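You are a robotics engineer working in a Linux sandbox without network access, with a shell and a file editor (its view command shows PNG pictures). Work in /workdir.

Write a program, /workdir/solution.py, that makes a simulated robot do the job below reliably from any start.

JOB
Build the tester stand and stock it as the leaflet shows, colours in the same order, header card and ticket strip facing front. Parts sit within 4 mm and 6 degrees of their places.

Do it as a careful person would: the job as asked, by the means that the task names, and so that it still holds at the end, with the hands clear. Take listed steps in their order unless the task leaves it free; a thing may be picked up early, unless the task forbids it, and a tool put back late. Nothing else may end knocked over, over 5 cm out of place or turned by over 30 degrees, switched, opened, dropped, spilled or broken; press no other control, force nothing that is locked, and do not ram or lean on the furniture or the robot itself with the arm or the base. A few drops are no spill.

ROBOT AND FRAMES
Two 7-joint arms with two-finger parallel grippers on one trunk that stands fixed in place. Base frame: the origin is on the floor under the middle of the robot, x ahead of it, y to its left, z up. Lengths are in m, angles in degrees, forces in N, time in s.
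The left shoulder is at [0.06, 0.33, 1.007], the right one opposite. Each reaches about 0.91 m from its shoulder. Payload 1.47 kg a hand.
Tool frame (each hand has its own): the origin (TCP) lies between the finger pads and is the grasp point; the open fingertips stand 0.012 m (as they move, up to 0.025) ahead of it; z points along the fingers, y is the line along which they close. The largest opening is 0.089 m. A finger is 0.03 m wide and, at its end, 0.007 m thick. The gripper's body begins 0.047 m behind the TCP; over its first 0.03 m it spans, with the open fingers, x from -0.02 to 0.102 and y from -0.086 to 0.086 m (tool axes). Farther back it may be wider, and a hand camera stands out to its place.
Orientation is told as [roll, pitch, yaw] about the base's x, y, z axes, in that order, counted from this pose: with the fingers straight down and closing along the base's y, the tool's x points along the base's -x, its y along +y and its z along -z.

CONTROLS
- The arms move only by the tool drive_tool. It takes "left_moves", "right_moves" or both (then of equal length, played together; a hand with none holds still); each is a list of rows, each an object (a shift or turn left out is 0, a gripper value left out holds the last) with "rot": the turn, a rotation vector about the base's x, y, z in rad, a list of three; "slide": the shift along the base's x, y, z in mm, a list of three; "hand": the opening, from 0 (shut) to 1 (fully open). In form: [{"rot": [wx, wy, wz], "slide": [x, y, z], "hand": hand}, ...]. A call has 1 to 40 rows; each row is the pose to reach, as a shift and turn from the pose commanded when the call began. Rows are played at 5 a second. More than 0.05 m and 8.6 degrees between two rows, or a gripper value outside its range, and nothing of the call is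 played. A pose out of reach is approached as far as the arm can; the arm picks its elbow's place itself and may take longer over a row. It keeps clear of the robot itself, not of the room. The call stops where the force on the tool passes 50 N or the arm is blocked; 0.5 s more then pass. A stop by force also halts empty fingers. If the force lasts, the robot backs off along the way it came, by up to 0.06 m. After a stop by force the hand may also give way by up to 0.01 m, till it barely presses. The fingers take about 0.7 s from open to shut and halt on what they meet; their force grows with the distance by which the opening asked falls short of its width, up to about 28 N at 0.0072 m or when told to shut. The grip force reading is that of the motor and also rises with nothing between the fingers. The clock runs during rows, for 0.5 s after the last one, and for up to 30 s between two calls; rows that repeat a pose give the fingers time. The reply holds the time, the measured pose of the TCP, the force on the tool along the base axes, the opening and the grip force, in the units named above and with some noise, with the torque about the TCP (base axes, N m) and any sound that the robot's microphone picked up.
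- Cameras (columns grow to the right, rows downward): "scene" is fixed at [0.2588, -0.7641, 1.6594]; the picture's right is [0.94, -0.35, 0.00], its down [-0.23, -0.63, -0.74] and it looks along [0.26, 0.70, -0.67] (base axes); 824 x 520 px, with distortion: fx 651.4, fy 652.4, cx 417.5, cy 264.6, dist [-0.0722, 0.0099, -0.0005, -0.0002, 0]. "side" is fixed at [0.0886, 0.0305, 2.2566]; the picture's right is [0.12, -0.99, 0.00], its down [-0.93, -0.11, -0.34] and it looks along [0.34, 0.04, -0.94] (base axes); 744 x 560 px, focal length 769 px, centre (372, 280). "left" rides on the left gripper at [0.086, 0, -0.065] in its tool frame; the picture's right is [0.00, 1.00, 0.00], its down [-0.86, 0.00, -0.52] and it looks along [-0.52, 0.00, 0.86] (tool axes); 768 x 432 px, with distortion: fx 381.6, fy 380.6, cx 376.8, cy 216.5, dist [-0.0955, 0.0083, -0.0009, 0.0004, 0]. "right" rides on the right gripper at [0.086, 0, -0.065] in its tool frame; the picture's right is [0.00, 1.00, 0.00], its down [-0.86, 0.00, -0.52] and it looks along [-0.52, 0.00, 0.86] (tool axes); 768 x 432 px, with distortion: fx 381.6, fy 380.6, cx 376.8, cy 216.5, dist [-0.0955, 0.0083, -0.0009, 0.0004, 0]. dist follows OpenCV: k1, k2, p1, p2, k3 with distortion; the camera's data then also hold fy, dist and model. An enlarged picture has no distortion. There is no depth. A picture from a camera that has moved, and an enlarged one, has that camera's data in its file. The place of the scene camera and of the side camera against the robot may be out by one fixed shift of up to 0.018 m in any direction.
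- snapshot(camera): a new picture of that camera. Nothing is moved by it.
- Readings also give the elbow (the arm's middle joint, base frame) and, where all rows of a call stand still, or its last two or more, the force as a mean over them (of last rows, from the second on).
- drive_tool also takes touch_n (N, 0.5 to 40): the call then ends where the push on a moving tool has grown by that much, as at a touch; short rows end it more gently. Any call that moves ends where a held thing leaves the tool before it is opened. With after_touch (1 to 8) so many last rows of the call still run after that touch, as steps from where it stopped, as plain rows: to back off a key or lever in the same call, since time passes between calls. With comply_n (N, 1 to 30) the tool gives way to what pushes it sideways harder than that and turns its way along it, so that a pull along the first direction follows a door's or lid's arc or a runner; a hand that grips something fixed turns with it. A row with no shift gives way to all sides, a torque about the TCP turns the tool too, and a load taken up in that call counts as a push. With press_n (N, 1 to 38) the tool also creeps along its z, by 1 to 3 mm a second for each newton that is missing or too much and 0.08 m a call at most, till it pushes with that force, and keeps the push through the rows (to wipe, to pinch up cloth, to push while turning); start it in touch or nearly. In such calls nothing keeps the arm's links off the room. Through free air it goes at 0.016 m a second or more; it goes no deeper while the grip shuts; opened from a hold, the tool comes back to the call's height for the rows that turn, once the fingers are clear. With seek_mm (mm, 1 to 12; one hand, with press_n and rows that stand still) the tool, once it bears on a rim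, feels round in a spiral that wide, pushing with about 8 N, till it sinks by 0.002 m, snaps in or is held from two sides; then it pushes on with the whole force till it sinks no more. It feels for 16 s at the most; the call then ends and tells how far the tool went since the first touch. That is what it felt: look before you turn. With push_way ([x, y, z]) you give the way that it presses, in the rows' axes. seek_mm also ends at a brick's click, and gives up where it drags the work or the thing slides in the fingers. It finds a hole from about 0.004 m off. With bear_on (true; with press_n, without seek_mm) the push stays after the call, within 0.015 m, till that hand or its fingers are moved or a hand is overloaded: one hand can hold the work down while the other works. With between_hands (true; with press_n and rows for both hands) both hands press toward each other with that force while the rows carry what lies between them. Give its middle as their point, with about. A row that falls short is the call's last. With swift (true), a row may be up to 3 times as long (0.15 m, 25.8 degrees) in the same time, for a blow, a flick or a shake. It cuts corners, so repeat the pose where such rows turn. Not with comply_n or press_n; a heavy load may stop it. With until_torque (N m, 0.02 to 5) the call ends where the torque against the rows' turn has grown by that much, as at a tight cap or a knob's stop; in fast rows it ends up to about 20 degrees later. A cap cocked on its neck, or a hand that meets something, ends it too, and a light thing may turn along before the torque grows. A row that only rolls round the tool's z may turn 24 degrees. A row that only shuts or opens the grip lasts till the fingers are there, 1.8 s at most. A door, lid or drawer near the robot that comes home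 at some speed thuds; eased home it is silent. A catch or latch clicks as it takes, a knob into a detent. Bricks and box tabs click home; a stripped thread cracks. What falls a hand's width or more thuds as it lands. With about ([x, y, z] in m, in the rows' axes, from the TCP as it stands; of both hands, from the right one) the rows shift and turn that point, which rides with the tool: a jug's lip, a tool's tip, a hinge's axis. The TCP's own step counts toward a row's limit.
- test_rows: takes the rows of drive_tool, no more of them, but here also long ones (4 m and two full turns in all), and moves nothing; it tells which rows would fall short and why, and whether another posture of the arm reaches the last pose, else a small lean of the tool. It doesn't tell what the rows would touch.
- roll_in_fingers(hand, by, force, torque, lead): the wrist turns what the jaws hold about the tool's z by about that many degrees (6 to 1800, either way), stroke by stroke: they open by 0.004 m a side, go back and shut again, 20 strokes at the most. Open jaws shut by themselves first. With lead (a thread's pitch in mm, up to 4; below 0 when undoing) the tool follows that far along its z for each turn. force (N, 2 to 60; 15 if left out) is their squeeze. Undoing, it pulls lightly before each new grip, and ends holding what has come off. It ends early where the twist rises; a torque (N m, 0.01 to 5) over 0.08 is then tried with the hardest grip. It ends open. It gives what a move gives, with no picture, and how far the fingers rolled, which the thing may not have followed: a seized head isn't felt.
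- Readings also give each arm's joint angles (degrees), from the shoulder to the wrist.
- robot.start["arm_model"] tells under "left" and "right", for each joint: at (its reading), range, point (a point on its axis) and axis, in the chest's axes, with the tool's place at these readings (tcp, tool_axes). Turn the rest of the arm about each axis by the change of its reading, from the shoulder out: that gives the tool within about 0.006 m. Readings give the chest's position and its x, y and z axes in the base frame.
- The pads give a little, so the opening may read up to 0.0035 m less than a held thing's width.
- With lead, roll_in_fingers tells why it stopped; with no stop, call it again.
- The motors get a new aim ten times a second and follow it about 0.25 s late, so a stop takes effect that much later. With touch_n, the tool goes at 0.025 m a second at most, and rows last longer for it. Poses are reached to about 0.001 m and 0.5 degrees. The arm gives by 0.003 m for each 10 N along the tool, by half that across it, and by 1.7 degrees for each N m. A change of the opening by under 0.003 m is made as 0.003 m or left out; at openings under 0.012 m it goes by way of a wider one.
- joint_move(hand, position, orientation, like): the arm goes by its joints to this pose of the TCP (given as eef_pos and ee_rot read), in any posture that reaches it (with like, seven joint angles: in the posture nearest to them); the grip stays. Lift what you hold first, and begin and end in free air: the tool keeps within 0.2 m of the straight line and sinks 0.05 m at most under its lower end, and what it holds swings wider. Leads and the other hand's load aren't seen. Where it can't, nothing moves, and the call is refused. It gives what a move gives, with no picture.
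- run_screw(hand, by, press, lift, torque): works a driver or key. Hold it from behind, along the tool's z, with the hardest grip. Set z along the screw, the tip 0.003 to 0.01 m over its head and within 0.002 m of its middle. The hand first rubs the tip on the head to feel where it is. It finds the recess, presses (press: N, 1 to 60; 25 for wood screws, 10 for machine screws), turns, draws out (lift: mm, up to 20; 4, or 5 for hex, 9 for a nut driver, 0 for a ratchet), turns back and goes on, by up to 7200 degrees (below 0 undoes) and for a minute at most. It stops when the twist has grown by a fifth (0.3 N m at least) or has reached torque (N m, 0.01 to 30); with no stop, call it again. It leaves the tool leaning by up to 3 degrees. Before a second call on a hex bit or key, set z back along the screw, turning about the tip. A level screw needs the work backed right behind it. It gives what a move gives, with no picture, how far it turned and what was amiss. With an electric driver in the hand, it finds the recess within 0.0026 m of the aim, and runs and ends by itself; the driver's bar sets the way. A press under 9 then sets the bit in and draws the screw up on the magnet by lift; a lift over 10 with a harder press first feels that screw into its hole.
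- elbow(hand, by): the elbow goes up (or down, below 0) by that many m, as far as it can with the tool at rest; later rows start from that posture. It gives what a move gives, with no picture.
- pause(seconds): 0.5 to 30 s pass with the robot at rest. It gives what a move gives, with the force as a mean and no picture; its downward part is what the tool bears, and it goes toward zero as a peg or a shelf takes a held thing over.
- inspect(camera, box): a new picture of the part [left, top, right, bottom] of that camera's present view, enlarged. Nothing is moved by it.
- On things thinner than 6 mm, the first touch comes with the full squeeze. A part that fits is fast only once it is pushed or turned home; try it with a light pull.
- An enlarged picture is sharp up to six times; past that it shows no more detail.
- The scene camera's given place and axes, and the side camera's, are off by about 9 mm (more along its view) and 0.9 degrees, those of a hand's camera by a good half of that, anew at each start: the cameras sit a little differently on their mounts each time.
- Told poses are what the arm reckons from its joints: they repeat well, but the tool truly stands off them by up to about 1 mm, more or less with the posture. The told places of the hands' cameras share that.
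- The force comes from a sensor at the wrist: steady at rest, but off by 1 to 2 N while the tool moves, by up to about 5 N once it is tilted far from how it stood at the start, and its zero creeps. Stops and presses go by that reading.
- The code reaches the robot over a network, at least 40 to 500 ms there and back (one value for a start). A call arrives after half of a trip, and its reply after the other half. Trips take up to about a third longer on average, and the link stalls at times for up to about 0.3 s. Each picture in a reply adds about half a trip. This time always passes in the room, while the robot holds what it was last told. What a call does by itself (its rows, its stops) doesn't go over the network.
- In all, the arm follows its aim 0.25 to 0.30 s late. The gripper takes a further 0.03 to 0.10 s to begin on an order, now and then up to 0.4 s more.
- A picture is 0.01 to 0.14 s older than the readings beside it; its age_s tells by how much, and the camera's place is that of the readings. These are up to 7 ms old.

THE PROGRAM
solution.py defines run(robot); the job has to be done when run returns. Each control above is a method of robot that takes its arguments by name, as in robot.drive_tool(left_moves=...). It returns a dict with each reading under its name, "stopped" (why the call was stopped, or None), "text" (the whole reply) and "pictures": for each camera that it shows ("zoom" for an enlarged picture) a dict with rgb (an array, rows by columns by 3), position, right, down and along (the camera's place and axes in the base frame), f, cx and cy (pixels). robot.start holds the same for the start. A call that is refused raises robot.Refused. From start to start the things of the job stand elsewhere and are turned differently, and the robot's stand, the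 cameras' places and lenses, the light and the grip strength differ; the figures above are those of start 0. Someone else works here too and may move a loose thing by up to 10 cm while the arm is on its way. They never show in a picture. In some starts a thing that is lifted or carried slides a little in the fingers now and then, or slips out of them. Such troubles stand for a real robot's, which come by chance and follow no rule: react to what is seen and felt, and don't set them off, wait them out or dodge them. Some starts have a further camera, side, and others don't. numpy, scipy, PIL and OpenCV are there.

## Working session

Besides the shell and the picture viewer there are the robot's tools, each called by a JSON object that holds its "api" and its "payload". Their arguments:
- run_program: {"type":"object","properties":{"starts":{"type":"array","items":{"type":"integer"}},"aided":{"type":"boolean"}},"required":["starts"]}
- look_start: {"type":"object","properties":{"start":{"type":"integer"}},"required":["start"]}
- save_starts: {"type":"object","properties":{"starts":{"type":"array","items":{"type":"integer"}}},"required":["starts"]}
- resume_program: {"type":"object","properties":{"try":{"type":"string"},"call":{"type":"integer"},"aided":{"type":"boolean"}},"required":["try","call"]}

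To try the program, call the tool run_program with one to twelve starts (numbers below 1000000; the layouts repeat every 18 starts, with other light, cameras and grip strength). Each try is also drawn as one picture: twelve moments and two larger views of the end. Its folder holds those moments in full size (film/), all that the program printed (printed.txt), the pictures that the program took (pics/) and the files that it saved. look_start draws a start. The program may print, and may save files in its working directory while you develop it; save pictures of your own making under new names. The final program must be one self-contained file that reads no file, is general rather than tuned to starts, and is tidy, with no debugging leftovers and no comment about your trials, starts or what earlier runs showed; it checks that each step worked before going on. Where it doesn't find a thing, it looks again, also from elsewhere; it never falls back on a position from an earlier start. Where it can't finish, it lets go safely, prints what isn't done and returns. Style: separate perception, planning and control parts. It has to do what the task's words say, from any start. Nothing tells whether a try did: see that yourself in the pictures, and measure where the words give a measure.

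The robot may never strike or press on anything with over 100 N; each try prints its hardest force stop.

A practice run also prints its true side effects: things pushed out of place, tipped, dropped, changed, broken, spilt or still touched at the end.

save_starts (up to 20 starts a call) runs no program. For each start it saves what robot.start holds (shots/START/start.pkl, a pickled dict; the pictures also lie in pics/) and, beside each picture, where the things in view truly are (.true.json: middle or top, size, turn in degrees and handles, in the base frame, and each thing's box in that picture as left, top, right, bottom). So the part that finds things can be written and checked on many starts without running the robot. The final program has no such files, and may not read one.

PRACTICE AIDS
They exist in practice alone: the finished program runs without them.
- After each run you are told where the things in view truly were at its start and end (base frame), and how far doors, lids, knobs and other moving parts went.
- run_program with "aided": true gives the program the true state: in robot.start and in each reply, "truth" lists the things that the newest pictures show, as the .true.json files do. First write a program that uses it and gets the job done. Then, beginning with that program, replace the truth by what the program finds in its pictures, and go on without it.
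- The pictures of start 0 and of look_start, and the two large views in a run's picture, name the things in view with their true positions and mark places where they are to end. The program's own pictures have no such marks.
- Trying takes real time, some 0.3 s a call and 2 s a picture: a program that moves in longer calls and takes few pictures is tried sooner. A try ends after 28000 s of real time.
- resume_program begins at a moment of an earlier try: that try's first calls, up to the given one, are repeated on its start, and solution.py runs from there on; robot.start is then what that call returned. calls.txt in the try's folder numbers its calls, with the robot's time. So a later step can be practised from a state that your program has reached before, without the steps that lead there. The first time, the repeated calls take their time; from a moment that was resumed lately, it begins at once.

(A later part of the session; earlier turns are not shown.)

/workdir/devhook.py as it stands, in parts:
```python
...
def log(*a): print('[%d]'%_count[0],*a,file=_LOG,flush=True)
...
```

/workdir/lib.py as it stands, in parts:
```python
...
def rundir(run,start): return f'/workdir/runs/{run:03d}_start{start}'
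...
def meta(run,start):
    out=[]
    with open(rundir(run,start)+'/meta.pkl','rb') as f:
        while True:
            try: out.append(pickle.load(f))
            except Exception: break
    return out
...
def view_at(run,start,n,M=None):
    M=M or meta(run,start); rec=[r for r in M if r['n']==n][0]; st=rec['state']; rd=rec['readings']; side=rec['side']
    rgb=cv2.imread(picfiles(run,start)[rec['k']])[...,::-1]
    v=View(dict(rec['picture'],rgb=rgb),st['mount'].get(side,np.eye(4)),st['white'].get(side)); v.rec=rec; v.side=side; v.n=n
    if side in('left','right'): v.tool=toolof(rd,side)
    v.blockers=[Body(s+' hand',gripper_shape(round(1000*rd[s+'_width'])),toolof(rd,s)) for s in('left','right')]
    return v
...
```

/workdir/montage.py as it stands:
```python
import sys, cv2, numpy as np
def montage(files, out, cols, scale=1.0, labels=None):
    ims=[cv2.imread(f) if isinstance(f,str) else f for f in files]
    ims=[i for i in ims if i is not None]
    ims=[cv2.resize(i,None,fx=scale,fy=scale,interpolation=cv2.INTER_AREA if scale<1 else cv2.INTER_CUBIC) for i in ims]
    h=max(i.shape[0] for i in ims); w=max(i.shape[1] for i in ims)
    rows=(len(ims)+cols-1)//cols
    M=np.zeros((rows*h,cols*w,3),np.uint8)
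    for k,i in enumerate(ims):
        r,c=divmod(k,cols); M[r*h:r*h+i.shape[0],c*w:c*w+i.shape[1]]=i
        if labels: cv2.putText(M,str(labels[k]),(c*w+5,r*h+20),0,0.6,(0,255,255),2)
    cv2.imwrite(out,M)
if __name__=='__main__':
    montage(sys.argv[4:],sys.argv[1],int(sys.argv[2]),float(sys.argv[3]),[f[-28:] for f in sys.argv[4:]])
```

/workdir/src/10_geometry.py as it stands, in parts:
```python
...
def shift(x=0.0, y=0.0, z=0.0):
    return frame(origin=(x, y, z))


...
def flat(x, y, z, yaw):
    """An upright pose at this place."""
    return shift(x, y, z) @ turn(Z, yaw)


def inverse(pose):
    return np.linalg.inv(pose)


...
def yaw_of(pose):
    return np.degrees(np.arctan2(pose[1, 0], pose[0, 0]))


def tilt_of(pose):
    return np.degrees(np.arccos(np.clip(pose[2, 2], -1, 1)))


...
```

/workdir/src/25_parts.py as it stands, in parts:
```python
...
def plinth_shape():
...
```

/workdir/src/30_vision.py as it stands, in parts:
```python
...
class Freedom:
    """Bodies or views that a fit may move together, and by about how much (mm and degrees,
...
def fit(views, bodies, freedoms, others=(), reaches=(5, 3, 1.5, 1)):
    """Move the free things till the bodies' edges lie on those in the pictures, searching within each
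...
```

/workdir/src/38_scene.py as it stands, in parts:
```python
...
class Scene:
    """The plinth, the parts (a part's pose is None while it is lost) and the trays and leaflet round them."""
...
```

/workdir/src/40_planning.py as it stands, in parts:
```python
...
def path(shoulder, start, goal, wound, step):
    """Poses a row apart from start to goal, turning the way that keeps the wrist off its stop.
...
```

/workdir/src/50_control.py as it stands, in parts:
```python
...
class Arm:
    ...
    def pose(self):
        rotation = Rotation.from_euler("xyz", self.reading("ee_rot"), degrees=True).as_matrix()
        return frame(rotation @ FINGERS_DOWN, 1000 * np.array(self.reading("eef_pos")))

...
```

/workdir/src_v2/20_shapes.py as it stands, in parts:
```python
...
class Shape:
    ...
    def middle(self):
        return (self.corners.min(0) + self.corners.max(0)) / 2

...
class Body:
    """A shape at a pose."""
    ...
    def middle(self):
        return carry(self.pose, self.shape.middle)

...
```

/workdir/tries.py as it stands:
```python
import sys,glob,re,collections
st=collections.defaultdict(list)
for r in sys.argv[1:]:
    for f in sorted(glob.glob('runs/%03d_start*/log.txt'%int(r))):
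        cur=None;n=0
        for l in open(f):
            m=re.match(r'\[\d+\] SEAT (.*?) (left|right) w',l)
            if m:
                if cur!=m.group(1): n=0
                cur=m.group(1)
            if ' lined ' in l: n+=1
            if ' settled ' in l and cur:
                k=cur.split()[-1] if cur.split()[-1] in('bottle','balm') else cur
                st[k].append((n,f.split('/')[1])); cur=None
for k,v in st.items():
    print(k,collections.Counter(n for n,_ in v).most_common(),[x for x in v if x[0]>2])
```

```bash
cd /workdir && grep -h -m1 calibrated runs/02[1-6]*/log.txt | sed 's/.*table //' | sort -n | tr '\n' ' '; echo; for f in runs/02[1-6]*/log.txt; do grep 'confirm plinth' $f | sed -n '2p' | awk '{print $4,$5}' ; done | sort | tr '\n' ';'; echo; cat lib.py; cat src/30_vision* | sed -n 1,250p
```

```text
738.07 738.10 738.29 738.36 738.47 739.23 739.33 739.39 739.42 739.43 739.47 739.48 739.54 739.55 739.58 739.58 739.61 739.65 739.66 739.66 739.68 739.68 739.79 739.85 739.93 739.94 740.03 740.04 740.13 740.24 740.24 740.36 740.66 740.67 740.71 740.73 740.80 740.90 740.91 740.97 740.97 740.98 741.34 741.41 741.45 741.58 741.63 742.06 744.51 748.46 
False m0.19;False m0.22;False m0.40;False m0.41;True m0.44;True m0.44;True m0.46;True m0.47;True m0.49;True m0.49;True m0.53;True m0.53;True m0.57;True m0.62;True m0.62;True m0.63;True m0.63;True m0.65;True m0.66;True m0.67;True m0.68;True m0.68;True m0.69;True m0.69;True m0.70;True m0.70;True m0.72;True m0.73;True m0.73;True m0.75;True m0.75;True m0.76;True m0.78;True m0.78;True m0.79;True m0.83;True m0.84;True m0.85;True m0.86;True m0.86;True m0.88;True m0.89;True m0.90;True m0.91;True m0.91;True m0.92;True m0.92;True m0.94;
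"""offline: exec the source parts"""
import glob,pickle,sys,os
for _f in sorted(glob.glob('/workdir/src/*.py')):
    exec(compile(open(_f).read(),_f,'exec'))
np.set_printoptions(precision=2,suppress=True,linewidth=160)
def overlay(view,bodies,others=(),s=2,reach=3,gain=1.3,box=None):
    im=(255*(view.rgb[...,::-1]/255)**(1/gain)).astype(np.uint8)
    im=cv2.resize(im,None,fx=s,fy=s,interpolation=cv2.INTER_CUBIC)
    for b in bodies:
        P,n,c=visible_edges(view,b,list(bodies)+list(others))
        if not len(P): continue
        off=find_edges(view,P,n,c,reach); uv=(view.project(P)+.5)*s-.5
        for q,o in zip(uv,off):
            col=(255,0,255) if np.isnan(o) else (0,255,0) if abs(o)<.5 else (0,255,255) if abs(o)<1 else (0,0,255)
            cv2.circle(im,(int(q[0]*16),int(q[1]*16)),14,col,-1,cv2.LINE_AA,4)
    if box: im=im[int(box[1]*s):int(box[3]*s),int(box[0]*s):int(box[2]*s)]
    return im
from montage import montage
def load(run,n):
    d=pickle.load(open(glob.glob(f'/workdir/runs/{run:03d}_*/c{n:04d}.pkl')[0],'rb')); return d
def toolof(rd,side): return frame(Rotation.from_euler('xyz',rd[side+'_ee_rot'],degrees=True).as_matrix()@FINGERS_DOWN,1000*np.array(rd[side+'_eef_pos']))
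def loadview(run,n,side=None,mount=None):
    d=load(run,n); name,pic=next(iter(d['pictures'].items())); rd=d['readings']
    if side is None: side=min(('left','right'),key=lambda s:np.linalg.norm(np.array(rd[s+'_eef_pos'])-pic['position']))
    v=View(pic,(d['mount'][side] if mount is None else mount) if name in('left','right','zoom') else np.eye(4)); v.side=side; v.data=d; v.tool=toolof(rd,side)
    v.blockers=[Body(s+' hand',gripper_shape(1000*rd[s+'_width']),toolof(rd,s)) for s in('left','right')]
    return v
def calls(run): return sorted(int(f[-8:-4]) for f in glob.glob(f'/workdir/runs/{run:03d}_*/c[0-9]*.pkl'))
def bgr(v): return v.rgb[...,::-1].astype(np.uint8).copy()
def rundir(run,start): return f'/workdir/runs/{run:03d}_start{start}'
def views_of(run,start,mount=None):
    out=[]
    for f in sorted(glob.glob(rundir(run,start)+'/c[0-9]*.pkl')):
        out.append(view_from(f,mount))
    return out
def view_from(f,mount=None):
    d=pickle.load(open(f,'rb')); name,pic=next(iter(d['pictures'].items())); rd=d['readings']
    side=min(('left','right'),key=lambda s:np.linalg.norm(np.array(rd[s+'_eef_pos'])-pic['position']))
    v=View(pic,(d['mount'][side] if mount is None else mount[side])); v.side=side; v.data=d; v.tool=toolof(rd,side); v.n=int(f[-8:-4])
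    v.blockers=[Body(s+' hand',gripper_shape(1000*rd[s+'_width']),toolof(rd,s)) for s in('left','right')]
    return v
def true_bodies(start):
    import json
    T={}
    for f in glob.glob(f'/workdir/shots/{start%18}/pics/*.true.json'):
        for t in json.load(open(f))['things']: T[(t['name'],round(t['centre'][1],2))]=t
    out=[]
    for (n,_),t in T.items():
        c=1000*np.array(t['centre']); pose=flat(c[0],c[1],1000*t['foot_top_z'][0],t['yaw'])
        if 'plinth' in n: b=Body('plinth',plinth_shape(),pose)
        elif 'side' in n: b=Body('side%d'%len(out),side_shape(),pose@turn(Z,-90))
        elif 'riser' in n: b=Body('riser',block_shape(180,34,33,'wood',20),pose)
        elif 'small' in n: b=Body('low shelf',shelf_shape(21.7),pose)
        elif 'large' in n: b=Body('high shelf',shelf_shape(28),pose)
        elif 'header' in n: b=Body('header',header_shape(),pose)
        elif 'strip' in n: b=Body('strip',block_shape(120,4,32,'gold',12),pose)
        elif 'bottle' in n: b=Body(n.split()[0]+' bottle',bottle_shape(n.split()[0]),pose)
        else: b=Body(n.split()[0]+' balm',balm_shape(n.split()[0]),pose)
        out.append(b)
    return out
def meta(run,start):
    out=[]
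    with open(rundir(run,start)+'/meta.pkl','rb') as f:
        while True:
            try: out.append(pickle.load(f))
            except Exception: break
    return out
def picfiles(run,start): return [f for f in sorted(glob.glob(rundir(run,start)+'/pics/*.png'),key=lambda f:int(os.path.basename(f).split('_')[0])) if not os.path.basename(f).startswith('000_')]
def scene_at(rec):
    st=rec['state']; sc=Scene(); sc.parts=parts_in_order(COLOURS)
    for b in [sc.plinth]+sc.parts: b.pose=st['poses'].get(b.name)
    sc.built=[sc.named(n) for n in st['built']]
    for n,p in st['fixtures'].items(): sc.fixtures[n]=Body(n,{'parts tray':parts_tray_shape,'stock tray':stock_tray_shape,'leaflet':leaflet_shape}[n](),p)
    return sc
def view_at(run,start,n,M=None):
    M=M or meta(run,start); rec=[r for r in M if r['n']==n][0]; st=rec['state']; rd=rec['readings']; side=rec['side']
    rgb=cv2.imread(picfiles(run,start)[rec['k']])[...,::-1]
    v=View(dict(rec['picture'],rgb=rgb),st['mount'].get(side,np.eye(4)),st['white'].get(side)); v.rec=rec; v.side=side; v.n=n
    if side in('left','right'): v.tool=toolof(rd,side)
    v.blockers=[Body(s+' hand',gripper_shape(round(1000*rd[s+'_width'])),toolof(rd,s)) for s in('left','right')]
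    return v
def show(run,start,ns,out='view/a.png',cols=2,over=True,s=1):
    M=meta(run,start); ims=[]
    for n in ns:
        v=view_at(run,start,n,M); later=[r for r in M if r['n']>n and 'k' not in r]; sc=scene_at(later[0] if later else v.rec)
        im=overlay(v,sc.things(),s=s) if over else bgr(v)
        if im.shape[0]>500*s: im=cv2.resize(im,None,fx=500*s/im.shape[0],fy=500*s/im.shape[0],interpolation=cv2.INTER_AREA)
        ims.append(im)
    montage(ims,out,cols,1.0,ns)
def regauge(run,start,n,name,reaches=(3,1.5,1),M=None):
    """n: number of the second picture of a gauge"""
    M=M or meta(run,start); V=[view_at(run,start,k,M) for k in (n-1,n)]; sc=scene_at(V[0].rec); part=sc.named(name)
    held=V[0].rec['state']['held'][V[0].side]
    sh=refit_stand(sc,V,reaches,part,V[0].tool@shift(z=PAD_MIDDLE) if held else None)
    return sc,part,V,sh
def crop(v,part,things,pad=25,h=480,over=True):
    px=v.project(part.corners()); lo=np.clip(px.min(0)-pad,0,v.size); hi=np.clip(px.max(0)+pad,0,v.size); s=h/(hi[1]-lo[1])
    s=min(s,760/(hi[0]-lo[0]))
    return overlay(v,things if over else [],s=s,box=(*lo,*hi),gain=1.2)
# ======================================================================================
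# Perception: pictures, edges and the fitting of poses
# ======================================================================================

# In the plane of log(R/G) and log(B/G): hue and its width in degrees, faintest and clear chroma.
HUES = {
    "teal": (178, 22, 0.05, 0.16), "wood": (-60, 8, 0.2, 0.34), "gold": (-79, 7, 0.35, 0.55),
    "red": (-7, 14, 0.2, 0.45), "yellow": (-82, 7, 0.45, 0.8), "green": (-131, 14, 0.2, 0.45),
    "blue": (132, 16, 0.18, 0.38), "purple": (62, 16, 0.18, 0.38),
}
DEPTH_STEP = 3


class View:
    """A picture with its lens and the pose of its camera (axes: right, down, along)."""

    def __init__(self, picture, correction=np.eye(4), white=None):
        axes = np.stack([picture["right"], picture["down"], picture["along"]], 1)
        self.told = frame(Rotation.from_matrix(axes).as_matrix(), 1000 * np.asarray(picture["position"]))
        self.pose = self.told @ correction
        self.rgb = np.asarray(picture["rgb"])[..., :3].astype(np.float32)
        self.size = np.array(self.rgb.shape[1::-1])
        self.focal = np.array([picture["f"], picture.get("fy") or picture["f"]])
        self.centre = np.array([picture["cx"], picture["cy"]]) - 0.5
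        self.dist = np.zeros(5) if picture.get("dist") is None else np.asarray(picture["dist"], float)
        self.white = white_of(self.rgb) if white is None else white
        self.blockers = []
        self._masks, self._depths = {}, {}

    @property
    def eye(self):
        return self.pose[:3, 3]

    def project(self, points):
        """Pixels of base-frame points; far outside the picture for those out of the lens's field."""
        local = (np.asarray(points, float) - self.eye) @ self.pose[:3, :3]
        depth = np.maximum(local[..., 2], 1e-3)
        x, y = local[..., 0] / depth, local[..., 1] / depth
        k1, k2, p1, p2, k3 = self.dist
        r2 = np.minimum(x * x + y * y, 2.6)
        gain = 1 + r2 * (k1 + r2 * (k2 + r2 * k3))
        bent = np.stack([x * gain + 2 * p1 * x * y + p2 * (r2 + 2 * x * x),
                         y * gain + 2 * p2 * x * y + p1 * (r2 + 2 * y * y)], -1)
        return np.clip(bent * self.focal + self.centre, -9000, 9000)

    def rays(self, pixels):
        lens = np.array([[self.focal[0], 0, self.centre[0]], [0, self.focal[1], self.centre[1]], [0, 0, 1]])
        ideal = cv2.undistortPoints(np.asarray(pixels, float).reshape(-1, 1, 2), lens, self.dist)[:, 0]
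        return np.c_[ideal, np.ones(len(ideal))] @ self.pose[:3, :3].T

    def on_level(self, pixels, z):
        """Where the sight lines of these pixels meet the level z."""
        rays = self.rays(pixels)
        return self.eye + rays * ((z - self.eye[2]) / np.minimum(rays[:, 2:], -1e-3))

    def scale_at(self, points):
        """Pixels per mm at these points."""
        return self.focal[0] / np.linalg.norm(points - self.eye, axis=-1)

    def within(self, pixels, border=0):
        return ((pixels >= border) & (pixels <= self.size - 1 - border)).all(-1)

    def mask(self, colour):
        """How surely each pixel shows this colour (0 to 1)."""
        if not self._masks:
            level = np.log(cv2.GaussianBlur(self.rgb, (0, 0), 0.7) / self.white.astype(np.float32) + 0.02)
            red, blue = level[..., 0] - level[..., 1], level[..., 2] - level[..., 1]
            self._tones = np.degrees(np.arctan2(blue, red)), np.hypot(red, blue), np.exp(level.mean(2))
        if colour not in self._masks:
            hue, chroma, light = self._tones
            if colour == "white":
                found = ramp(chroma, 0.10, 0.05) * ramp(light, 0.5, 0.8)
            else:
                middle, width, faint, clear = HUES[colour]
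                found = ramp(np.abs(wrap(hue - middle)), 1.5 * width, width) * ramp(chroma, faint, clear)
                found *= ramp(light, 0.06, 0.11)
            self._masks[colour] = found.astype(np.float32)
        return self._masks[colour]

    @cached_property
    def _sights(self):
        pixels = np.stack(np.meshgrid(*(np.arange(0, n, DEPTH_STEP) + (DEPTH_STEP - 1) / 2 for n in self.size)), -1)
        return unit(self.rays(pixels)).reshape(*pixels.shape[:2], 3)

    def depth_of(self, body):
        """The distance to the body at every few pixels."""
        key = body.shape, body.pose.tobytes(), self.pose.tobytes()
        if self._depths.get(body.name, [None])[0] != key:
            margin = 2.0 if body in self.blockers else 0.5
            lengths = free_lengths(self.eye, self._sights.reshape(-1, 3), [body], margin)
            self._depths[body.name] = key, lengths.reshape(self._sights.shape[:2]).astype(np.float32)
        return self._depths[body.name][1]

    def depth_map(self, bodies, struck=()):
        """At each pixel, the distance to the nearest of the hands and these bodies; 0 on those struck out."""
        coarse = np.min([self.depth_of(body) for body in self.blockers + list(bodies)], 0)
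        for body in struck:
            coarse[np.isfinite(self.depth_of(body))] = 0
        return coarse.repeat(DEPTH_STEP, 0).repeat(DEPTH_STEP, 1)[:self.size[1], :self.size[0]]


def white_of(rgb):
    """The colour of white things in a picture that shows some."""
    pixels = rgb[::3, ::3].reshape(-1, 3)
    light = pixels.sum(1)
    return np.median(pixels[light >= np.percentile(light, 99.3)], 0)


def alike(colour, other):
    return colour == other or (colour in HUES and other in HUES and abs(wrap(HUES[colour][0] - HUES[other][0])) < 30)


def ramp(values, none, full):
    return np.clip((values - none) / (full - none), 0, 1)


def sample(image, pixels):
    """Bilinear values of an image at an array of pixels (rows x columns x 2)."""
    parts = [cv2.remap(image, part.astype(np.float32), None, cv2.INTER_LINEAR, borderMode=cv2.BORDER_REPLICATE)
             for part in np.array_split(pixels, len(pixels) // 30000 + 1)]
    return np.concatenate(parts)


def visible_edges(view, body, others):
    """The body's edge points that this view shows: (points, outward normals in the picture, cues)."""
    eye = carry(inverse(body.pose), view.eye)
    point, tangent, face, wall, cue, rim = body.shape.edges_seen_from(eye).transpose(1, 0, 2)
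    sight = unit(eye - point)
    facing, walling = (sight * face).sum(1), (sight * wall).sum(1)
    is_rim = rim[:, 0] > 0
    keep = np.where(is_rim, facing > 0.1, facing * walling < 0)
    rotation = body.pose[:3, :3]
    world = carry(body.pose, point)
    pixels = view.project(world)
    along = unit(view.project(world + 0.1 * tangent @ rotation.T) - pixels)
    normal = along[:, ::-1] * (1, -1)
    outward = np.where(is_rim[:, None], wall, face + wall)
    normal *= np.sign(((view.project(world + 0.1 * outward @ rotation.T) - pixels) * normal).sum(1))[:, None]
    wall_width = ((view.project(world - rim * face @ rotation.T) - pixels) * normal).sum(1)
    keep &= ~(is_rim & (walling > 0) & (wall_width > 0.6) & (wall_width < 2.5))
    keep &= view.within(pixels, 4) & (np.abs((sight * tangent).sum(1)) < 0.97)
    keep[keep] = unhidden(view.eye, world[keep], [body], -0.7)
    keep[keep] = unhidden(view.eye, world[keep], [other for other in others + view.blockers if other.name != body.name])
    return world[keep], normal[keep], cue[keep]


def find_edges(view, points, normals, cues, reach):
    """How many pixels along its normal each edge point is seen from where it is expected
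    (NaN where no edge with the right cue lies within reach, given in mm)."""
    scale = view.scale_at(points)[:, None]
    stride = np.maximum(1, scale / 2.5)
    reach = np.maximum(2, reach * scale / stride)
    steps = np.arange(-np.ceil(reach.max()) - 4, np.ceil(reach.max()) + 4.1, 0.5)
    normals = (normals * stride)[:, None]
    lines = view.project(points)[:, None] + steps[None, :, None] * normals
    across = normals[..., ::-1] * (1, -1)
    profiles = sum(sample(view.rgb, lines + side * across) for side in (-1, 0, 1)) / 3
    level = np.einsum("nsc,nc->ns", np.log(profiles + 8), cues)
    drop = -gaussian_filter1d(level, 2.2, axis=1, order=1) * 5.5
    peak = (drop >= np.roll(drop, 1, 1)) & (drop > np.roll(drop, -1, 1)) & (drop > 0.09) & (np.abs(steps) <= reach)
    merit = np.where(peak, np.sqrt(np.abs(drop)) / (1 + (steps / reach) ** 2), 0)
    best, rows = merit.argmax(1), np.arange(len(points))
    best = np.clip(best, 6, len(steps) - 7)

    # The cue picks the edge; its exact place is the steepest change of the plain colours.
    change = unit(profiles[rows, best + 3] - profiles[rows, best - 3])
    slope = gaussian_filter1d(np.einsum("nsc,nc->ns", profiles, change), 1.6, axis=1, order=1)
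    near = best[:, None] + np.arange(-3, 4)
    top = near[rows, slope[rows[:, None], near].argmax(1)]
    before, here, after = (slope[rows, top + k] for k in (-1, 0, 1))
    fraction = np.clip(0.5 * (before - after) / np.minimum(before - 2 * here + after, -1e-6), -1, 1)
    return np.where(merit.max(1) > 0, (steps[top] + 0.5 * fraction) * stride[:, 0], np.nan)


class Freedom:
    """Bodies or views that a fit may move together, and by about how much (mm and degrees,
    along and about the axes of the anchor; without one, of each thing's own pose)."""

    def __init__(self, things, slide=(0, 0, 0), rotate=(0, 0, 0), anchor=None):
        self.things, self.anchor = list(things), anchor
        self.spread = np.r_[np.broadcast_to(slide, 3), np.radians(np.broadcast_to(rotate, 3))]
        self.moved = np.zeros(6)

    def axes_of(self, thing):
        return thing.pose if self.anchor is None else self.anchor

    def columns(self, thing, points, gradient):
        axes = self.axes_of(thing)
        lever = np.cross(points - axes[:3, 3], gradient)
        return np.c_[gradient @ axes[:3, :3], lever @ axes[:3, :3]] * self.spread

    def move(self, step):
        self.moved += step
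        step = step * self.spread
        for thing in self.things:
            axes = self.axes_of(thing)
            thing.pose = twisted(thing.pose, axes[:3, :3] @ step[:3], axes[:3, :3] @ step[3:], axes[:3, 3])


class Match:
    """Edge points of a body, and the lines in a view on which they were seen."""

    def __init__(self, view, body, others, reach):
        self.view, self.body = view, body
        points, self.normals, cues = visible_edges(view, body, others)
        self.local, self.scale = carry(inverse(body.pose), points), view.scale_at(points)
        self.seen = self.place_of(points) + (find_edges(view, points, self.normals, cues, reach) if len(points) else 0)
        self.noise = np.hypot(0.5, 0.15 * self.scale)

    def place_of(self, points):
        return (self.view.project(points) * self.normals).sum(1)

    def errors(self):
        return np.nan_to_num(self.seen - self.place_of(carry(self.body.pose, self.local)), nan=1e3)

    def equations(self, freedoms, tolerance):
        """Weighted rows and errors for one step of a fit; errors beyond the tolerance (mm) count little."""
        points, errors = carry(self.body.pose, self.local), self.errors()
        gradient = np.stack([self.place_of(points + 0.01 * axis) for axis in (X, Y, Z)], 1)
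        gradient = 100 * (gradient - self.place_of(points)[:, None])
        rows = np.zeros((len(points), len(freedoms), 6))
        for k, freedom in enumerate(freedoms):
            for thing, sign in ((self.body, 1), (self.view, -1)):
                if thing in freedom.things:
                    rows[:, k] += freedom.columns(thing, points, sign * gradient)
        weight = 0.4 / self.noise / (1 + (errors / np.maximum(tolerance * self.scale, 1.2 * self.noise)) ** 2)
        return rows.reshape(len(points), 6 * len(freedoms)) * weight[:, None], errors * weight


def fit(views, bodies, freedoms, others=(), reaches=(5, 3, 1.5, 1)):
    """Move the free things till the bodies' edges lie on those in the pictures, searching within each
    of the reaches (mm) in turn. Returns for each body's name the share of its visible edge points that match."""
    everything = list(bodies) + [other for other in others if other.name not in {body.name for body in bodies}]
    for reach in reaches:
        matches = [Match(view, body, everything, reach) for view, body in itertools.product(views, bodies)]
        matches = [match for match in matches if len(match.local)]
        for tolerance in np.array([0.6, 0.3, 0.2]) * reach:
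            matrix, pull = np.eye(6 * len(freedoms)), -np.concatenate([freedom.moved for freedom in freedoms])
            for match in matches:
                rows, errors = match.equations(freedoms, tolerance)
                matrix, pull = matrix + rows.T @ rows, pull + rows.T @ errors
            for freedom, step in zip(freedoms, np.linalg.solve(matrix, pull).reshape(-1, 6)):
                freedom.move(step)
    hits = {body.name: [np.zeros(12)] for body in bodies}
    for match in matches:
        hits[match.body.name].append(np.abs(match.errors()) < 2 * match.noise)
    return {name: np.concatenate(found).mean() for name, found in hits.items()}
```

```bash
cd /workdir && grep -H -m1 calibrated runs/02[1-6]*/log.txt | grep 'table 74[2-9]\|table 738.[01]' | cut -c1-150; cat > t36.py <<'E'
from lib import *
def six(p): return '[%.1f %.1f %.1f|%.1f %.1f %.1f]'%(*p[:3,3],*np.degrees(Rotation.from_matrix(p[:3,:3]).as_rotvec()))
def survey_views(run,st):
    M=meta(run,st); n0=int([l for l in open(rundir(run,st)+'/log.txt') if 'calibrated' in l][0][1:].split(']')[0])
    recs=[r for r in M if 'k' in r and r['n']<=n0]; white=[r for r in M if r['n']>n0][0]['state']['white']
    V={'left':[],'right':[]}
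    for r in recs:
        v=view_at(run,st,r['n'],M); v.white=white[v.side]; V[v.side].append(v)
    return M,V,recs[-1]['state']['poses']['plinth']
def reset(V):
    for v in V['left']+V['right']: v.pose=v.told.copy()
if __name__=='__main__':
  run,st=int(sys.argv[1]),int(sys.argv[2])
  M,V,p0=survey_views(run,st); print('found',six(p0),[t['centre'] for t in M[1]['truth']+M[3]['truth'] if 'plinth' in t['name']][:1])
  def trial(pose,known,reaches=(20,14,9,5,3,1.5),keep=False):
    if not keep: reset(V)
    b=Body('plinth',plinth_shape(),pose)
    fr=[Freedom(v,6,1) for v in V.values()]+[Freedom([b],(10,10,0 if known else 10),(0,0,4))]
    sh=fit(V['left']+V['right'],[b],fr,reaches=reaches)['plinth']
    per=[round(fit([v],[b],[Freedom([v],0.001,0.001)],reaches=(1.5,))['plinth'],2) for v in V['left']+V['right']]
    print('z0 %.0f known %d'%(pose[2,3],known),'share %.2f'%sh,six(b.pose),[six(inverse(v[0].told)@v[0].pose) for v in V.values()],np.array(per)); return b.pose
  p=trial(p0,False); trial(shift(z=740-p[2,3])@p,True,keep=True)
  for z in (730,740,750): trial(shift(z=z-p0[2,3])@p0,False)
  trial(shift(z=740-p0[2,3])@p0,True)
E
python3 t36.py 26 59
```

```text
runs/022_start4/log.txt:[26] calibrated ['[-5.2 -4.9 3.1|-0.1 0.1 -0.6]', '[3.6 -2.0 -3.0|0.1 -0.0 -0.2]'] table 738.10
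runs/024_start4/log.txt:[26] calibrated ['[-5.0 -4.2 2.9|0.0 0.1 -0.5]', '[4.1 -1.6 -3.0|0.1 -0.1 -0.2]'] table 738.07
runs/025_start8/log.txt:[26] calibrated ['[-1.5 2.0 -0.5|-0.2 -0.2 0.2]', '[-2.8 2.6 2.8|0.9 -0.2 -0.2]'] table 742.06
runs/026_start54/log.txt:[26] calibrated ['[-2.2 9.2 2.2|0.6 -0.4 -0.0]', '[1.0 6.0 2.9|0.1 0.4 0.1]'] table 744.51
runs/026_start59/log.txt:[26] calibrated ['[-2.1 12.5 -9.7|1.7 0.1 -0.4]', '[-4.4 10.2 -3.0|0.8 -0.1 0.5]'] table 748.46
found [688.2 5.5 737.0|-1.3 0.8 -165.0] [[0.692, 0.007, 0.749]]
z0 737 known 0 share 0.71 [690.2 8.0 748.5|-1.3 0.8 -164.8] ['[-2.1 12.5 -9.7|1.7 0.1 -0.4]', '[-4.4 10.2 -3.0|0.8 -0.1 0.5]'] [0.72 0.56 0.77 0.73 0.9  0.5  0.67 0.42 0.83 0.92]
z0 740 known 1 share 0.67 [691.2 8.0 740.0|-1.3 0.8 -165.2] ['[-1.0 5.8 -2.1|1.1 -0.1 -0.0]', '[-3.6 0.0 4.3|-0.3 -0.2 0.4]'] [0.85 0.8  0.52 0.71 0.88 0.68 0.66 0.16 0.85 0.57]
z0 730 known 0 share 0.71 [690.2 8.0 748.4|-1.3 0.8 -164.8] ['[-2.1 12.5 -9.7|1.7 0.1 -0.4]', '[-4.4 10.2 -3.0|0.8 -0.1 0.5]'] [0.72 0.56 0.77 0.73 0.9  0.5  0.67 0.42 0.83 0.93]
z0 740 known 0 share 0.71 [690.2 8.0 748.5|-1.3 0.8 -164.8] ['[-2.1 12.5 -9.8|1.7 0.1 -0.4]', '[-4.4 10.3 -3.0|0.8 -0.1 0.5]'] [0.72 0.56 0.77 0.73 0.9  0.5  0.67 0.42 0.83 0.93]
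z0 750 known 0 share 0.71 [690.2 8.0 748.5|-1.3 0.8 -164.8] ['[-2.1 12.6 -9.8|1.7 0.1 -0.4]', '[-4.5 10.3 -3.1|0.8 -0.1 0.5]'] [0.72 0.56 0.77 0.73 0.9  0.5  0.67 0.42 0.83 0.92]
z0 740 known 1 share 0.67 [691.2 8.0 740.0|-1.3 0.8 -165.2] ['[-1.0 5.6 -2.1|1.1 -0.1 -0.0]', '[-3.6 -0.2 4.4|-0.4 -0.2 0.4]'] [0.85 0.81 0.53 0.7  0.88 0.68 0.66 0.16 0.85 0.56]
```

```bash
cd /workdir && cat > t37.py <<'E'
from t36 import *
for d in sorted(glob.glob('runs/02[36]_start*')):
    run,st=int(d[5:8]),int(d.split('start')[1])
    if not os.path.exists(d+'/log.txt'): continue
    M,V,p0=survey_views(run,st); out=''
    T=[t['centre'] for r in M[:12] for t in r['truth'] if 'plinth' in t['name']][0]
    for pose in (p0,flat(*p0[:3,3],yaw_of(p0))):
        reset(V); sc=Scene(); sc.plinth.pose=pose
        b=sc.plinth; fr=[Freedom(v,6,1) for v in V.values()]+[Freedom([b],(10,10,10),(0,0,4))]
        sh=fit(V['left']+V['right'],[b],fr,reaches=(20,14,9,5,3,1.5))['plinth']
        out+=' | share %.2f err %s'%(sh,(b.middle()-1000*np.array(T)).round(1))
    print(run,st,'tilt %.1f'%tilt_of(p0),out,flush=True)
E
python3 t37.py
```

```text
23 36 tilt 0.6  | share 0.87 err [ 0.4  0.4 -0.3] | share 0.89 err [ 0.2  0.3 -1.1]
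23 37 tilt 0.8  | share 0.90 err [-0.5  0.5 -0.3] | share 0.91 err [-0.4  0.7 -0.1]
23 40 tilt 0.3  | share 0.84 err [-0.3  0.1 -0.6] | share 0.85 err [-0.4  0.2 -0.5]
23 42 tilt 0.3  | share 0.82 err [-0.2 -0.6 -0.4] | share 0.83 err [-0.1 -0.6 -0.5]
23 44 tilt 0.3  | share 0.89 err [0.2 0.8 0.4] | share 0.88 err [0.3 0.7 0.2]
23 46 tilt 0.3  | share 0.91 err [ 0.1 -0.7 -0.2] | share 0.91 err [-0.  -0.6  0. ]
23 49 tilt 0.3  | share 0.87 err [-1.3  0.4 -1.5] | share 0.86 err [-1.3  0.2 -1.6]
23 51 tilt 0.3  | share 0.87 err [ 0.9 -0.7  0.2] | share 0.88 err [ 0.7 -0.7  0.4]
23 52 tilt 0.2  | share 0.85 err [0.3 0.3 0.7] | share 0.85 err [0.2 0.3 0.8]
23 53 tilt 0.3  | share 0.85 err [-1.1  1.1 -0.4] | share 0.86 err [-1.1  1.3 -0.5]
26 54 tilt 0.6  | share 0.87 err [-0.2 -0.   4.5] | share 0.86 err [-0.2 -0.1  4.1]
26 56 tilt 0.5  | share 0.81 err [-0.3  0.  -0.1] | share 0.84 err [-0.4  0.1  0.3]
26 57 tilt 0.7  | share 0.79 err [-1.4  0.3  0.7] | share 0.79 err [-1.   0.3  0.7]
26 59 tilt 1.1  | share 0.71 err [-1.7  1.   8.5] | share 0.77 err [-1.8  1.3  5.7]
26 61 tilt 0.1  | share 0.83 err [-1.9 -0.2 -0.5] | share 0.83 err [-1.9 -0.3 -0.4]
26 63 tilt 0.9  | share 0.80 err [0.7 0.8 1.6] | share 0.84 err [ 1.1  0.9 -0.6]
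26 65 tilt 0.3  | share 0.86 err [-0.7  0.1  0.2] | share 0.86 err [-0.5 -0.   0.2]
26 66 tilt 0.5  | share 0.82 err [0.7 0.6 0.7] | share 0.83 err [0.9 0.5 0.9]
26 68 tilt 0.5  | share 0.83 err [ 0.  -0.6  0. ] | share 0.83 err [-0.2 -0.5  0.3]
26 70 tilt 0.7  | share 0.86 err [-0.5 -0.5 -0.5] | share 0.88 err [-0.9 -0.6 -0.5]
26 71 tilt 0.4  | share 0.88 err [ 1.  -0.2 -0.8] | share 0.88 err [ 0.9 -0.3 -0.7]
26 73 tilt 0.6  | share 0.82 err [-0.3 -0.6 -0.5] | share 0.83 err [-0.2 -0.2 -0.5]
```

```bash
cd /workdir && sed -n '/PICK low shelf/,/PICK high/p' runs/026_start54/log.txt | cut -c1-175 | head -90; grep calibrated runs/026_start54/log.txt
```

```text
[127] PICK low shelf [579.7 442.9 756.1] t 266.6
[130]   confirm low shelf True m0.74 [3.5 0.4 0.5|-0.2 -1.5 0.4] T[-0.9 -3.5 -3.4] t0
[134]   confirm low shelf True m0.55 [-1.3 0.7 3.5|0.5 1.2 -0.4] T[-0.2 -2.1 0.1] t0
[136] SEAT low shelf left w42.0 hand [1.2 0.0 14.7|0.0 -178.8 -0.0]
[139]   gauge* low shelf off [-1.6 0.3 100.2|0.2 0.4 -0.5] share 0.82/0.96 dh [-1.6 0.1 0.8|0.1 0.4 -0.2] ds 0.7 T[0.1 -0.8 0.3] t1 w42.0
[143]   gauge low shelf off [-0.9 -0.2 14.7|-0.1 -0.1 -0.0] share 0.94/0.96 dh [0.4 -0.1 -0.4|-0.1 0.1 -0.1] ds 1.1 T[-0.1 -0.5 0.8] t0 w42.0
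[145]   lined [0.4 -0.0 13.2|-0.0 -0.1 0.2]
[146]   touch left short by [ 0.48 -0.1   2.55] [0.1, 0.2, -0.1]
[149]   gauge low shelf off [-5.3 0.3 15.4|-0.0 -0.2 0.4] share 0.94/0.91 dh [-0.1 0.0 0.1|-0.0 -0.1 0.1] ds 5.3 T[0.1 -0.4 0.4] t0 w42.0
[151]   lined [-0.6 0.3 12.8|-0.0 -0.1 -0.0]
[152]   touch left short by [ 1.01 -0.83 12.27] [0.3, 0.2, 0.0]
[155]   gauge* low shelf off [5.2 -0.8 15.4|-0.0 -0.1 -0.4] share 0.93/0.96 dh [0.3 0.8 -0.4|0.0 0.1 0.0] ds 5.4 T[0.4 -0.7 0.5] t0 w42.0
[158]   lined [0.4 -0.1 13.0|-0.0 0.0 -0.0]
[159]   touch left short by [ 0.26 -0.08  2.4 ] [-0.4, 0.5, 0.7]
[162]   gauge low shelf off [0.2 -0.5 15.3|-0.0 -0.0 0.0] share 0.94/0.96 dh [-0.1 -0.8 0.3|0.0 -0.1 -0.0] ds 0.7 T[-0.0 -0.9 0.3] t0 w42.0
[166]   lined [-0.1 1.1 13.4|-0.0 -0.0 -0.1]
[167]   touch left short by [0.28 0.42 2.57] [-0.1, 0.4, -0.6]
[170]   gauge* low shelf off [-0.3 0.3 15.0|-0.0 -0.0 -0.0] share 0.94/0.96 dh [-0.1 0.8 0.1|-0.0 0.0 0.1] ds 0.7 T[0.5 -0.9 0.1] t0 w42.0
[172]   lined [-0.8 -0.6 12.9|-0.0 -0.0 -0.1]
[173]   touch left short by [ 0.26 -0.58  2.84] [0.0, 0.1, -0.7]
[176]   gauge low shelf off [-0.8 -0.2 14.7|-0.0 -0.0 0.1] share 0.94/0.96 dh [-0.2 -0.7 -0.0|0.0 -0.0 -0.0] ds 0.8 T[0.0 -0.7 0.8] t0 w42.0
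[178]   lined [1.0 0.0 13.1|-0.0 -0.0 0.2]
[179]   touch left short by [ 0.39 -0.31  2.7 ] [-0.1, 0.0, 0.0]
[179] !! TROUBLE the low shelf did not go in
[179] RECOVER low shelf 1
[183]   revise [400.  86. 770.]
[190]   stand True [-0.6 0.8 0.0|0.0 0.0 0.1] T[0.9 -0.4 0.1] t0
[190] SEAT low shelf left w41.7 hand [2.6 0.1 14.3|0.3 -178.3 0.1]
[195]   gauge* low shelf off [0.8 0.5 99.5|0.1 0.0 0.1] share 0.84/0.80 dh [0.1 -0.3 0.8|-0.0 0.0 0.0] ds 1.0 T[-0.1 -1.0 0.5] t0 w41.7
[199]   gauge low shelf off [-1.5 0.1 14.0|0.1 0.0 0.3] share 0.93/0.81 dh [-0.2 0.2 -0.7|0.0 0.0 -0.0] ds 1.0 T[0.5 -0.8 0.1] t0 w41.7
[200]   lined [-0.7 0.7 12.9|0.0 0.1 0.1]
[201]   touch left short by [0.35 0.41 2.93] [0.1, 0.3, 0.4]
[204]   gauge low shelf off [-1.2 0.4 15.0|0.0 0.1 0.1] share 0.94/0.77 dh [-0.1 0.1 -0.1|-0.0 0.1 0.0] ds 0.1 T[-0.0 -1.2 0.1] t0 w41.7
[210]   lined [0.3 -0.9 13.2|0.0 -0.1 -0.1]
[211]   touch left short by [0.59 0.15 2.71] [0.4, 0.2, 0.0]
[214]   gauge* low shelf off [0.6 -1.0 15.1|-0.1 -0.2 0.1] share 0.94/0.79 dh [0.1 -0.5 -0.1|-0.1 -0.1 -0.0] ds 0.4 T[-0.1 -0.8 0.2] t0 w41.7
[216]   lined [0.3 1.2 12.5|-0.1 -0.2 0.1]
[217]   touch left short by [ 0.03 -0.51  2.44] [0.0, 0.2, 0.2]
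[220]   gauge low shelf off [0.7 0.5 15.7|-0.0 -0.1 0.0] share 0.93/0.78 dh [-0.0 0.6 0.1|0.1 0.0 0.1] ds 0.4 T[-0.0 -1.1 0.7] t0 w41.7
[226]   lined [-0.8 0.2 13.5|0.2 0.1 -0.1]
[227]   touch left short by [ 0.65 -0.47  2.56] [1.0, 0.1, 0.1]
[230]   gauge* low shelf off [-0.9 -0.1 14.7|-0.0 0.0 0.0] share 0.93/0.80 dh [0.4 -0.5 0.1|-0.1 -0.0 -0.0] ds 0.5 T[-0.3 -0.5 0.7] t0 w41.7
[232]   lined [1.2 -0.6 13.5|0.1 0.0 0.0]
[233]   touch left short by [ 0.3  -0.11  2.75] [0.4, 0.0, -0.1]
[236]   gauge low shelf off [0.8 -0.4 14.8|0.1 0.1 0.1] share 0.93/0.79 dh [-0.4 0.4 -0.2|0.1 0.0 0.1] ds 0.5 T[-0.0 -1.2 -0.1] t0 w41.7
[239]   lined [-0.6 1.4 13.2|0.2 0.1 0.1]
[240]   touch left short by [-0.44 -0.36  2.58] [-0.2, 0.0, 0.1]
[240] !! TROUBLE the low shelf did not go in
[240] RECOVER low shelf 2
[244]   revise [400.  86. 770.]
[251]   stand True [-0.5 0.7 0.0|0.0 0.0 0.2] T[0.7 -0.4 0.1] t0
[251] SETDOWN low shelf
[253]   touch left short by [-0.15 -0.03 15.98] [0.0, 0.5, 0.3]
[257] PICK low shelf [359.8 440.  750.1] t 516.9
[261]   confirm low shelf False m0.38 [0.0 -0.0 -0.0|0.0 -0.0 -0.0] T[-0.2 -0.0 10.1] t0
[261] !! TROUBLE the low shelf is not where it was
[261] RECOVER low shelf 3
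[264]   revise [360. 440. 770.]
[270]   seek low shelf ['1.23', '1.23'] [360. 440. 744.] tilt 0 yaw -90 T[0.1 0.0 0.6] t0
[270] PICK low shelf [360.1 440.  740.6] t 556.5
[273]   confirm low shelf True m0.99 [0.5 -0.5 0.0|-0.0 0.2 -0.1] T[-0.3 -0.5 0.6] t0
[277]   confirm low shelf True m0.77 [0.1 0.4 0.2|-0.0 0.0 0.0] T[0.0 -0.6 0.8] t0
[279] SEAT low shelf left w42.0 hand [-0.3 -0.0 24.7|0.0 180.0 -0.0]
[282]   gauge* low shelf off [0.2 0.1 98.8|-0.4 0.1 -0.3] share 0.90/0.83 dh [-0.5 -0.0 0.0|-0.2 -0.0 -0.2] ds 0.6 T[-0.2 -0.8 0.9] t0 w42.0
[286]   gauge low shelf off [-0.5 0.3 14.5|0.3 -0.1 0.3] share 0.90/0.84 dh [0.0 0.1 -0.1|0.2 -0.0 0.1] ds 0.9 T[-0.2 -0.9 0.6] t1 w42.0
[289]   lined [-0.3 0.2 13.0|-0.1 0.1 0.0]
[290]   touch left short by [0.57 0.07 0.31] [0.8, 0.1, 0.5]
[294]   settled low shelf True m1.04 off [0.8 1.0 -0.0|0.0 -0.1 -0.1] home True T[0.1 0.4 0.1] t0
[294] PICK high shelf [651.9 442.1 756. ] t 601.1
[26] calibrated ['[-2.2 9.2 2.2|0.6 -0.4 -0.0]', '[1.0 6.0 2.9|0.1 0.4 0.1]'] table 744.51
[35] calibrated ['[-1.8 2.4 5.5|-0.2 -0.5 -0.1]', '[0.6 4.5 6.2|0.1 0.4 -0.1]'] table 740.07
```

```bash
cd /workdir && sed -n '/SEAT high shelf/,/PICK purple/p' runs/026_start66/log.txt | cut -c1-175 | head -20; echo; sed -n '/PICK ticket/,/PICK header/p' runs/026_start70/log.txt | grep -v 'lined\|gauge' | cut -c1-160 | head -30; python3 tries.py 23 26 | tail -22; grep -h settled runs/02[36]*/log.txt | awk '{n=$3" "$4; for(i=1;i<=NF;i++) if($i ~ /^m[0-9-]/) print n, substr($i,2)}' | sed 's/ True\| False//' | awk '{k=$1; if($2=="bottle"||$2=="balm")k=$2; v=$NF; if(!(k in m)||v<m[k])m[k]=v; s[k]+=v; c[k]++} END{for(k in m) print k, m[k], s[k]/c[k]}'
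```

```text
[153] SEAT high shelf left w41.6 hand [-0.1 0.0 14.5|0.0 -179.9 -0.0]
[156]   gauge* high shelf off [-0.1 0.9 65.0|-0.1 -0.2 -0.0] share 0.87/0.96 dh [0.4 0.3 -0.2|-0.2 -0.4 -0.0] ds 1.4 T[-0.2 -1.7 1.8] t0 w41.6
[160]   gauge high shelf off [-0.1 -0.3 15.3|0.0 0.0 -0.1] share 0.70/0.87 dh [-0.1 -0.2 0.2|0.1 0.2 0.0] ds 0.3 T[-0.3 -1.4 1.0] t0 w41.6
[162]   lined [0.2 0.3 13.2|-0.1 0.0 0.1]
[167]   settled high shelf False m0.84 off [0.4 0.4 0.0|0.0 0.0 0.2] home True T[0.5 -1.3 0.8] t0
[167] !! TROUBLE the high shelf is not seen in its place
[167] RECOVER high shelf 1
[169]   revise [423.  44. 771.]
[175]   stand True [-0.6 -0.0 0.0|0.0 0.0 -0.1] T[0.1 0.4 0.8] t0
[175]   seek high shelf ['0.43', '0.45'] [423.  45. 823.] tilt 0 yaw -89 T[0.7 -0.3 1.6] t0
[175] PICK purple bottle [ 650.9 -379.2  740.6] t 382.1

[394] PICK ticket strip [ 574.9 -175.5  743.7] t 749.0
[397]   confirm ticket strip True m1.09 [-0.2 2.6 -0.1|3.9 0.0 -0.2] T[0.5 -0.3 -0.4] t0
[397]   ink ticket strip (np.True_, np.float64(0.1926784783741532), np.float64(0.6602222785665991))
[400]   confirm ticket strip True m1.09 [0.0 -0.4 -0.0|0.0 -0.0 0.1] T[0.1 -0.3 -0.4] t0
[404]   confirm ticket strip True m1.00 [3.4 -0.4 0.0|-0.5 -0.0 0.0] T[-0.2 -3.6 -0.4] t0
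[406] SEAT ticket strip right w3.9 hand [-3.1 0.0 42.6|-0.0 180.0 0.0]
[407]    >> heard: thud | stopped in row 10 (right hand): the held thing left the tool; the commanded pose is now the measured one
[407] !! TROUBLE the ticket strip slipped out of the fingers
[407] RECOVER ticket strip 1
[410]   revise [418.  -2. 770.]
[416]   stand True [-0.4 -1.0 0.0|0.0 0.0 0.0] T[-0.9 -0.4 -0.1] t0
[416]   seek ticket strip ['0.60', '1.14'] [472. -78. 752.] tilt 85 yaw 81 T[-1.1 -0.7 0.4] t88
[416]   revise [472. -78. 752.]
[423]   stand True [-0.1 -0.3 -0.0|0.0 0.0 0.1] T[-1.2 -0.3 -0.1] t0
[423] PICK ticket strip [488.  -79.8 750.8] t 821.5
[426]   confirm ticket strip True m1.03 [1.6 0.3 -0.4|-0.5 -0.3 1.5] T[-0.2 0.9 0.0] t88
[426]   ink ticket strip (np.True_, np.float64(0.0), 0.5)
[428]   confirm ticket strip True m1.19 [0.7 -0.1 0.3|0.3 -0.4 -0.7] T[-0.6 0.4 -0.2] t88
[431]   touch right short by [0.12 0.18 1.64] [0.7, -0.1, -0.4]
[432]   confirm ticket strip True m1.17 [-0.8 -0.3 -0.2|0.2 0.1 -0.5] T[-0.3 1.2 -0.4] t88
[433]   clasp w32.0 [2.4, -1.0, 1.1] T[0.4 1.1 -0.5] t88
[434] HAND_OVER right ticket strip w32.0
[440]   in air dh [0.6 0.4 0.1|-0.0 0.0 -0.1] T[0.6 -0.2 0.0] t48 lean 45 [-93.0, -28.8, 154.1, 101.3, 76.4, 27.7, -174.8] [-88.4, -15.7, 48.0, 130.1, 41.6, 96.
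[446]   handed w3.9 [-0.6, 0.2, 0.7]
[446] SEAT ticket strip left w3.9 hand [0.1 0.0 42.4|0.0 179.9 -0.0]
[464]   settled ticket strip True m1.12 off [-0.4 0.4 0.0|8.6 0.8 0.5] home False T[0.1 -2.4 -2.3] t8
[464] RIGHT_UP
[467]   touch left short by [-0.78 -0.25  6.29] [-0.4, 0.5, 0.9]
[471]   settled ticket strip True m1.16 off [1.1 0.7 -0.0|2.4 -0.2 -0.4] home True T[-0.3 -3.2 -2.1] t0
[471] PICK header card [748.5 382.4 743.5] t 930.0
riser [(1, 12), (2, 5), (6, 1), (3, 1)] [(6, '023_start49'), (3, '026_start56')]
right side [(1, 18), (2, 1)] []
left side [(1, 19)] []
low shelf [(1, 18), (13, 1)] [(13, '026_start54')]
high shelf [(1, 19)] []
bottle [(1, 95)] []
balm [(1, 95)] []
ticket strip [(1, 17), (2, 1), (3, 1)] [(3, '023_start53')]
header card [(1, 19)] []
left 1.07 1.14474
high 0.84 1.00263
low 0.96 1.06316
balm 0.50 1.07453
right 1.07 1.10895
riser 1.21 1.29
header 1.01 1.13211
bottle 0.70 0.906474
ticket 0.86 1.08138
```

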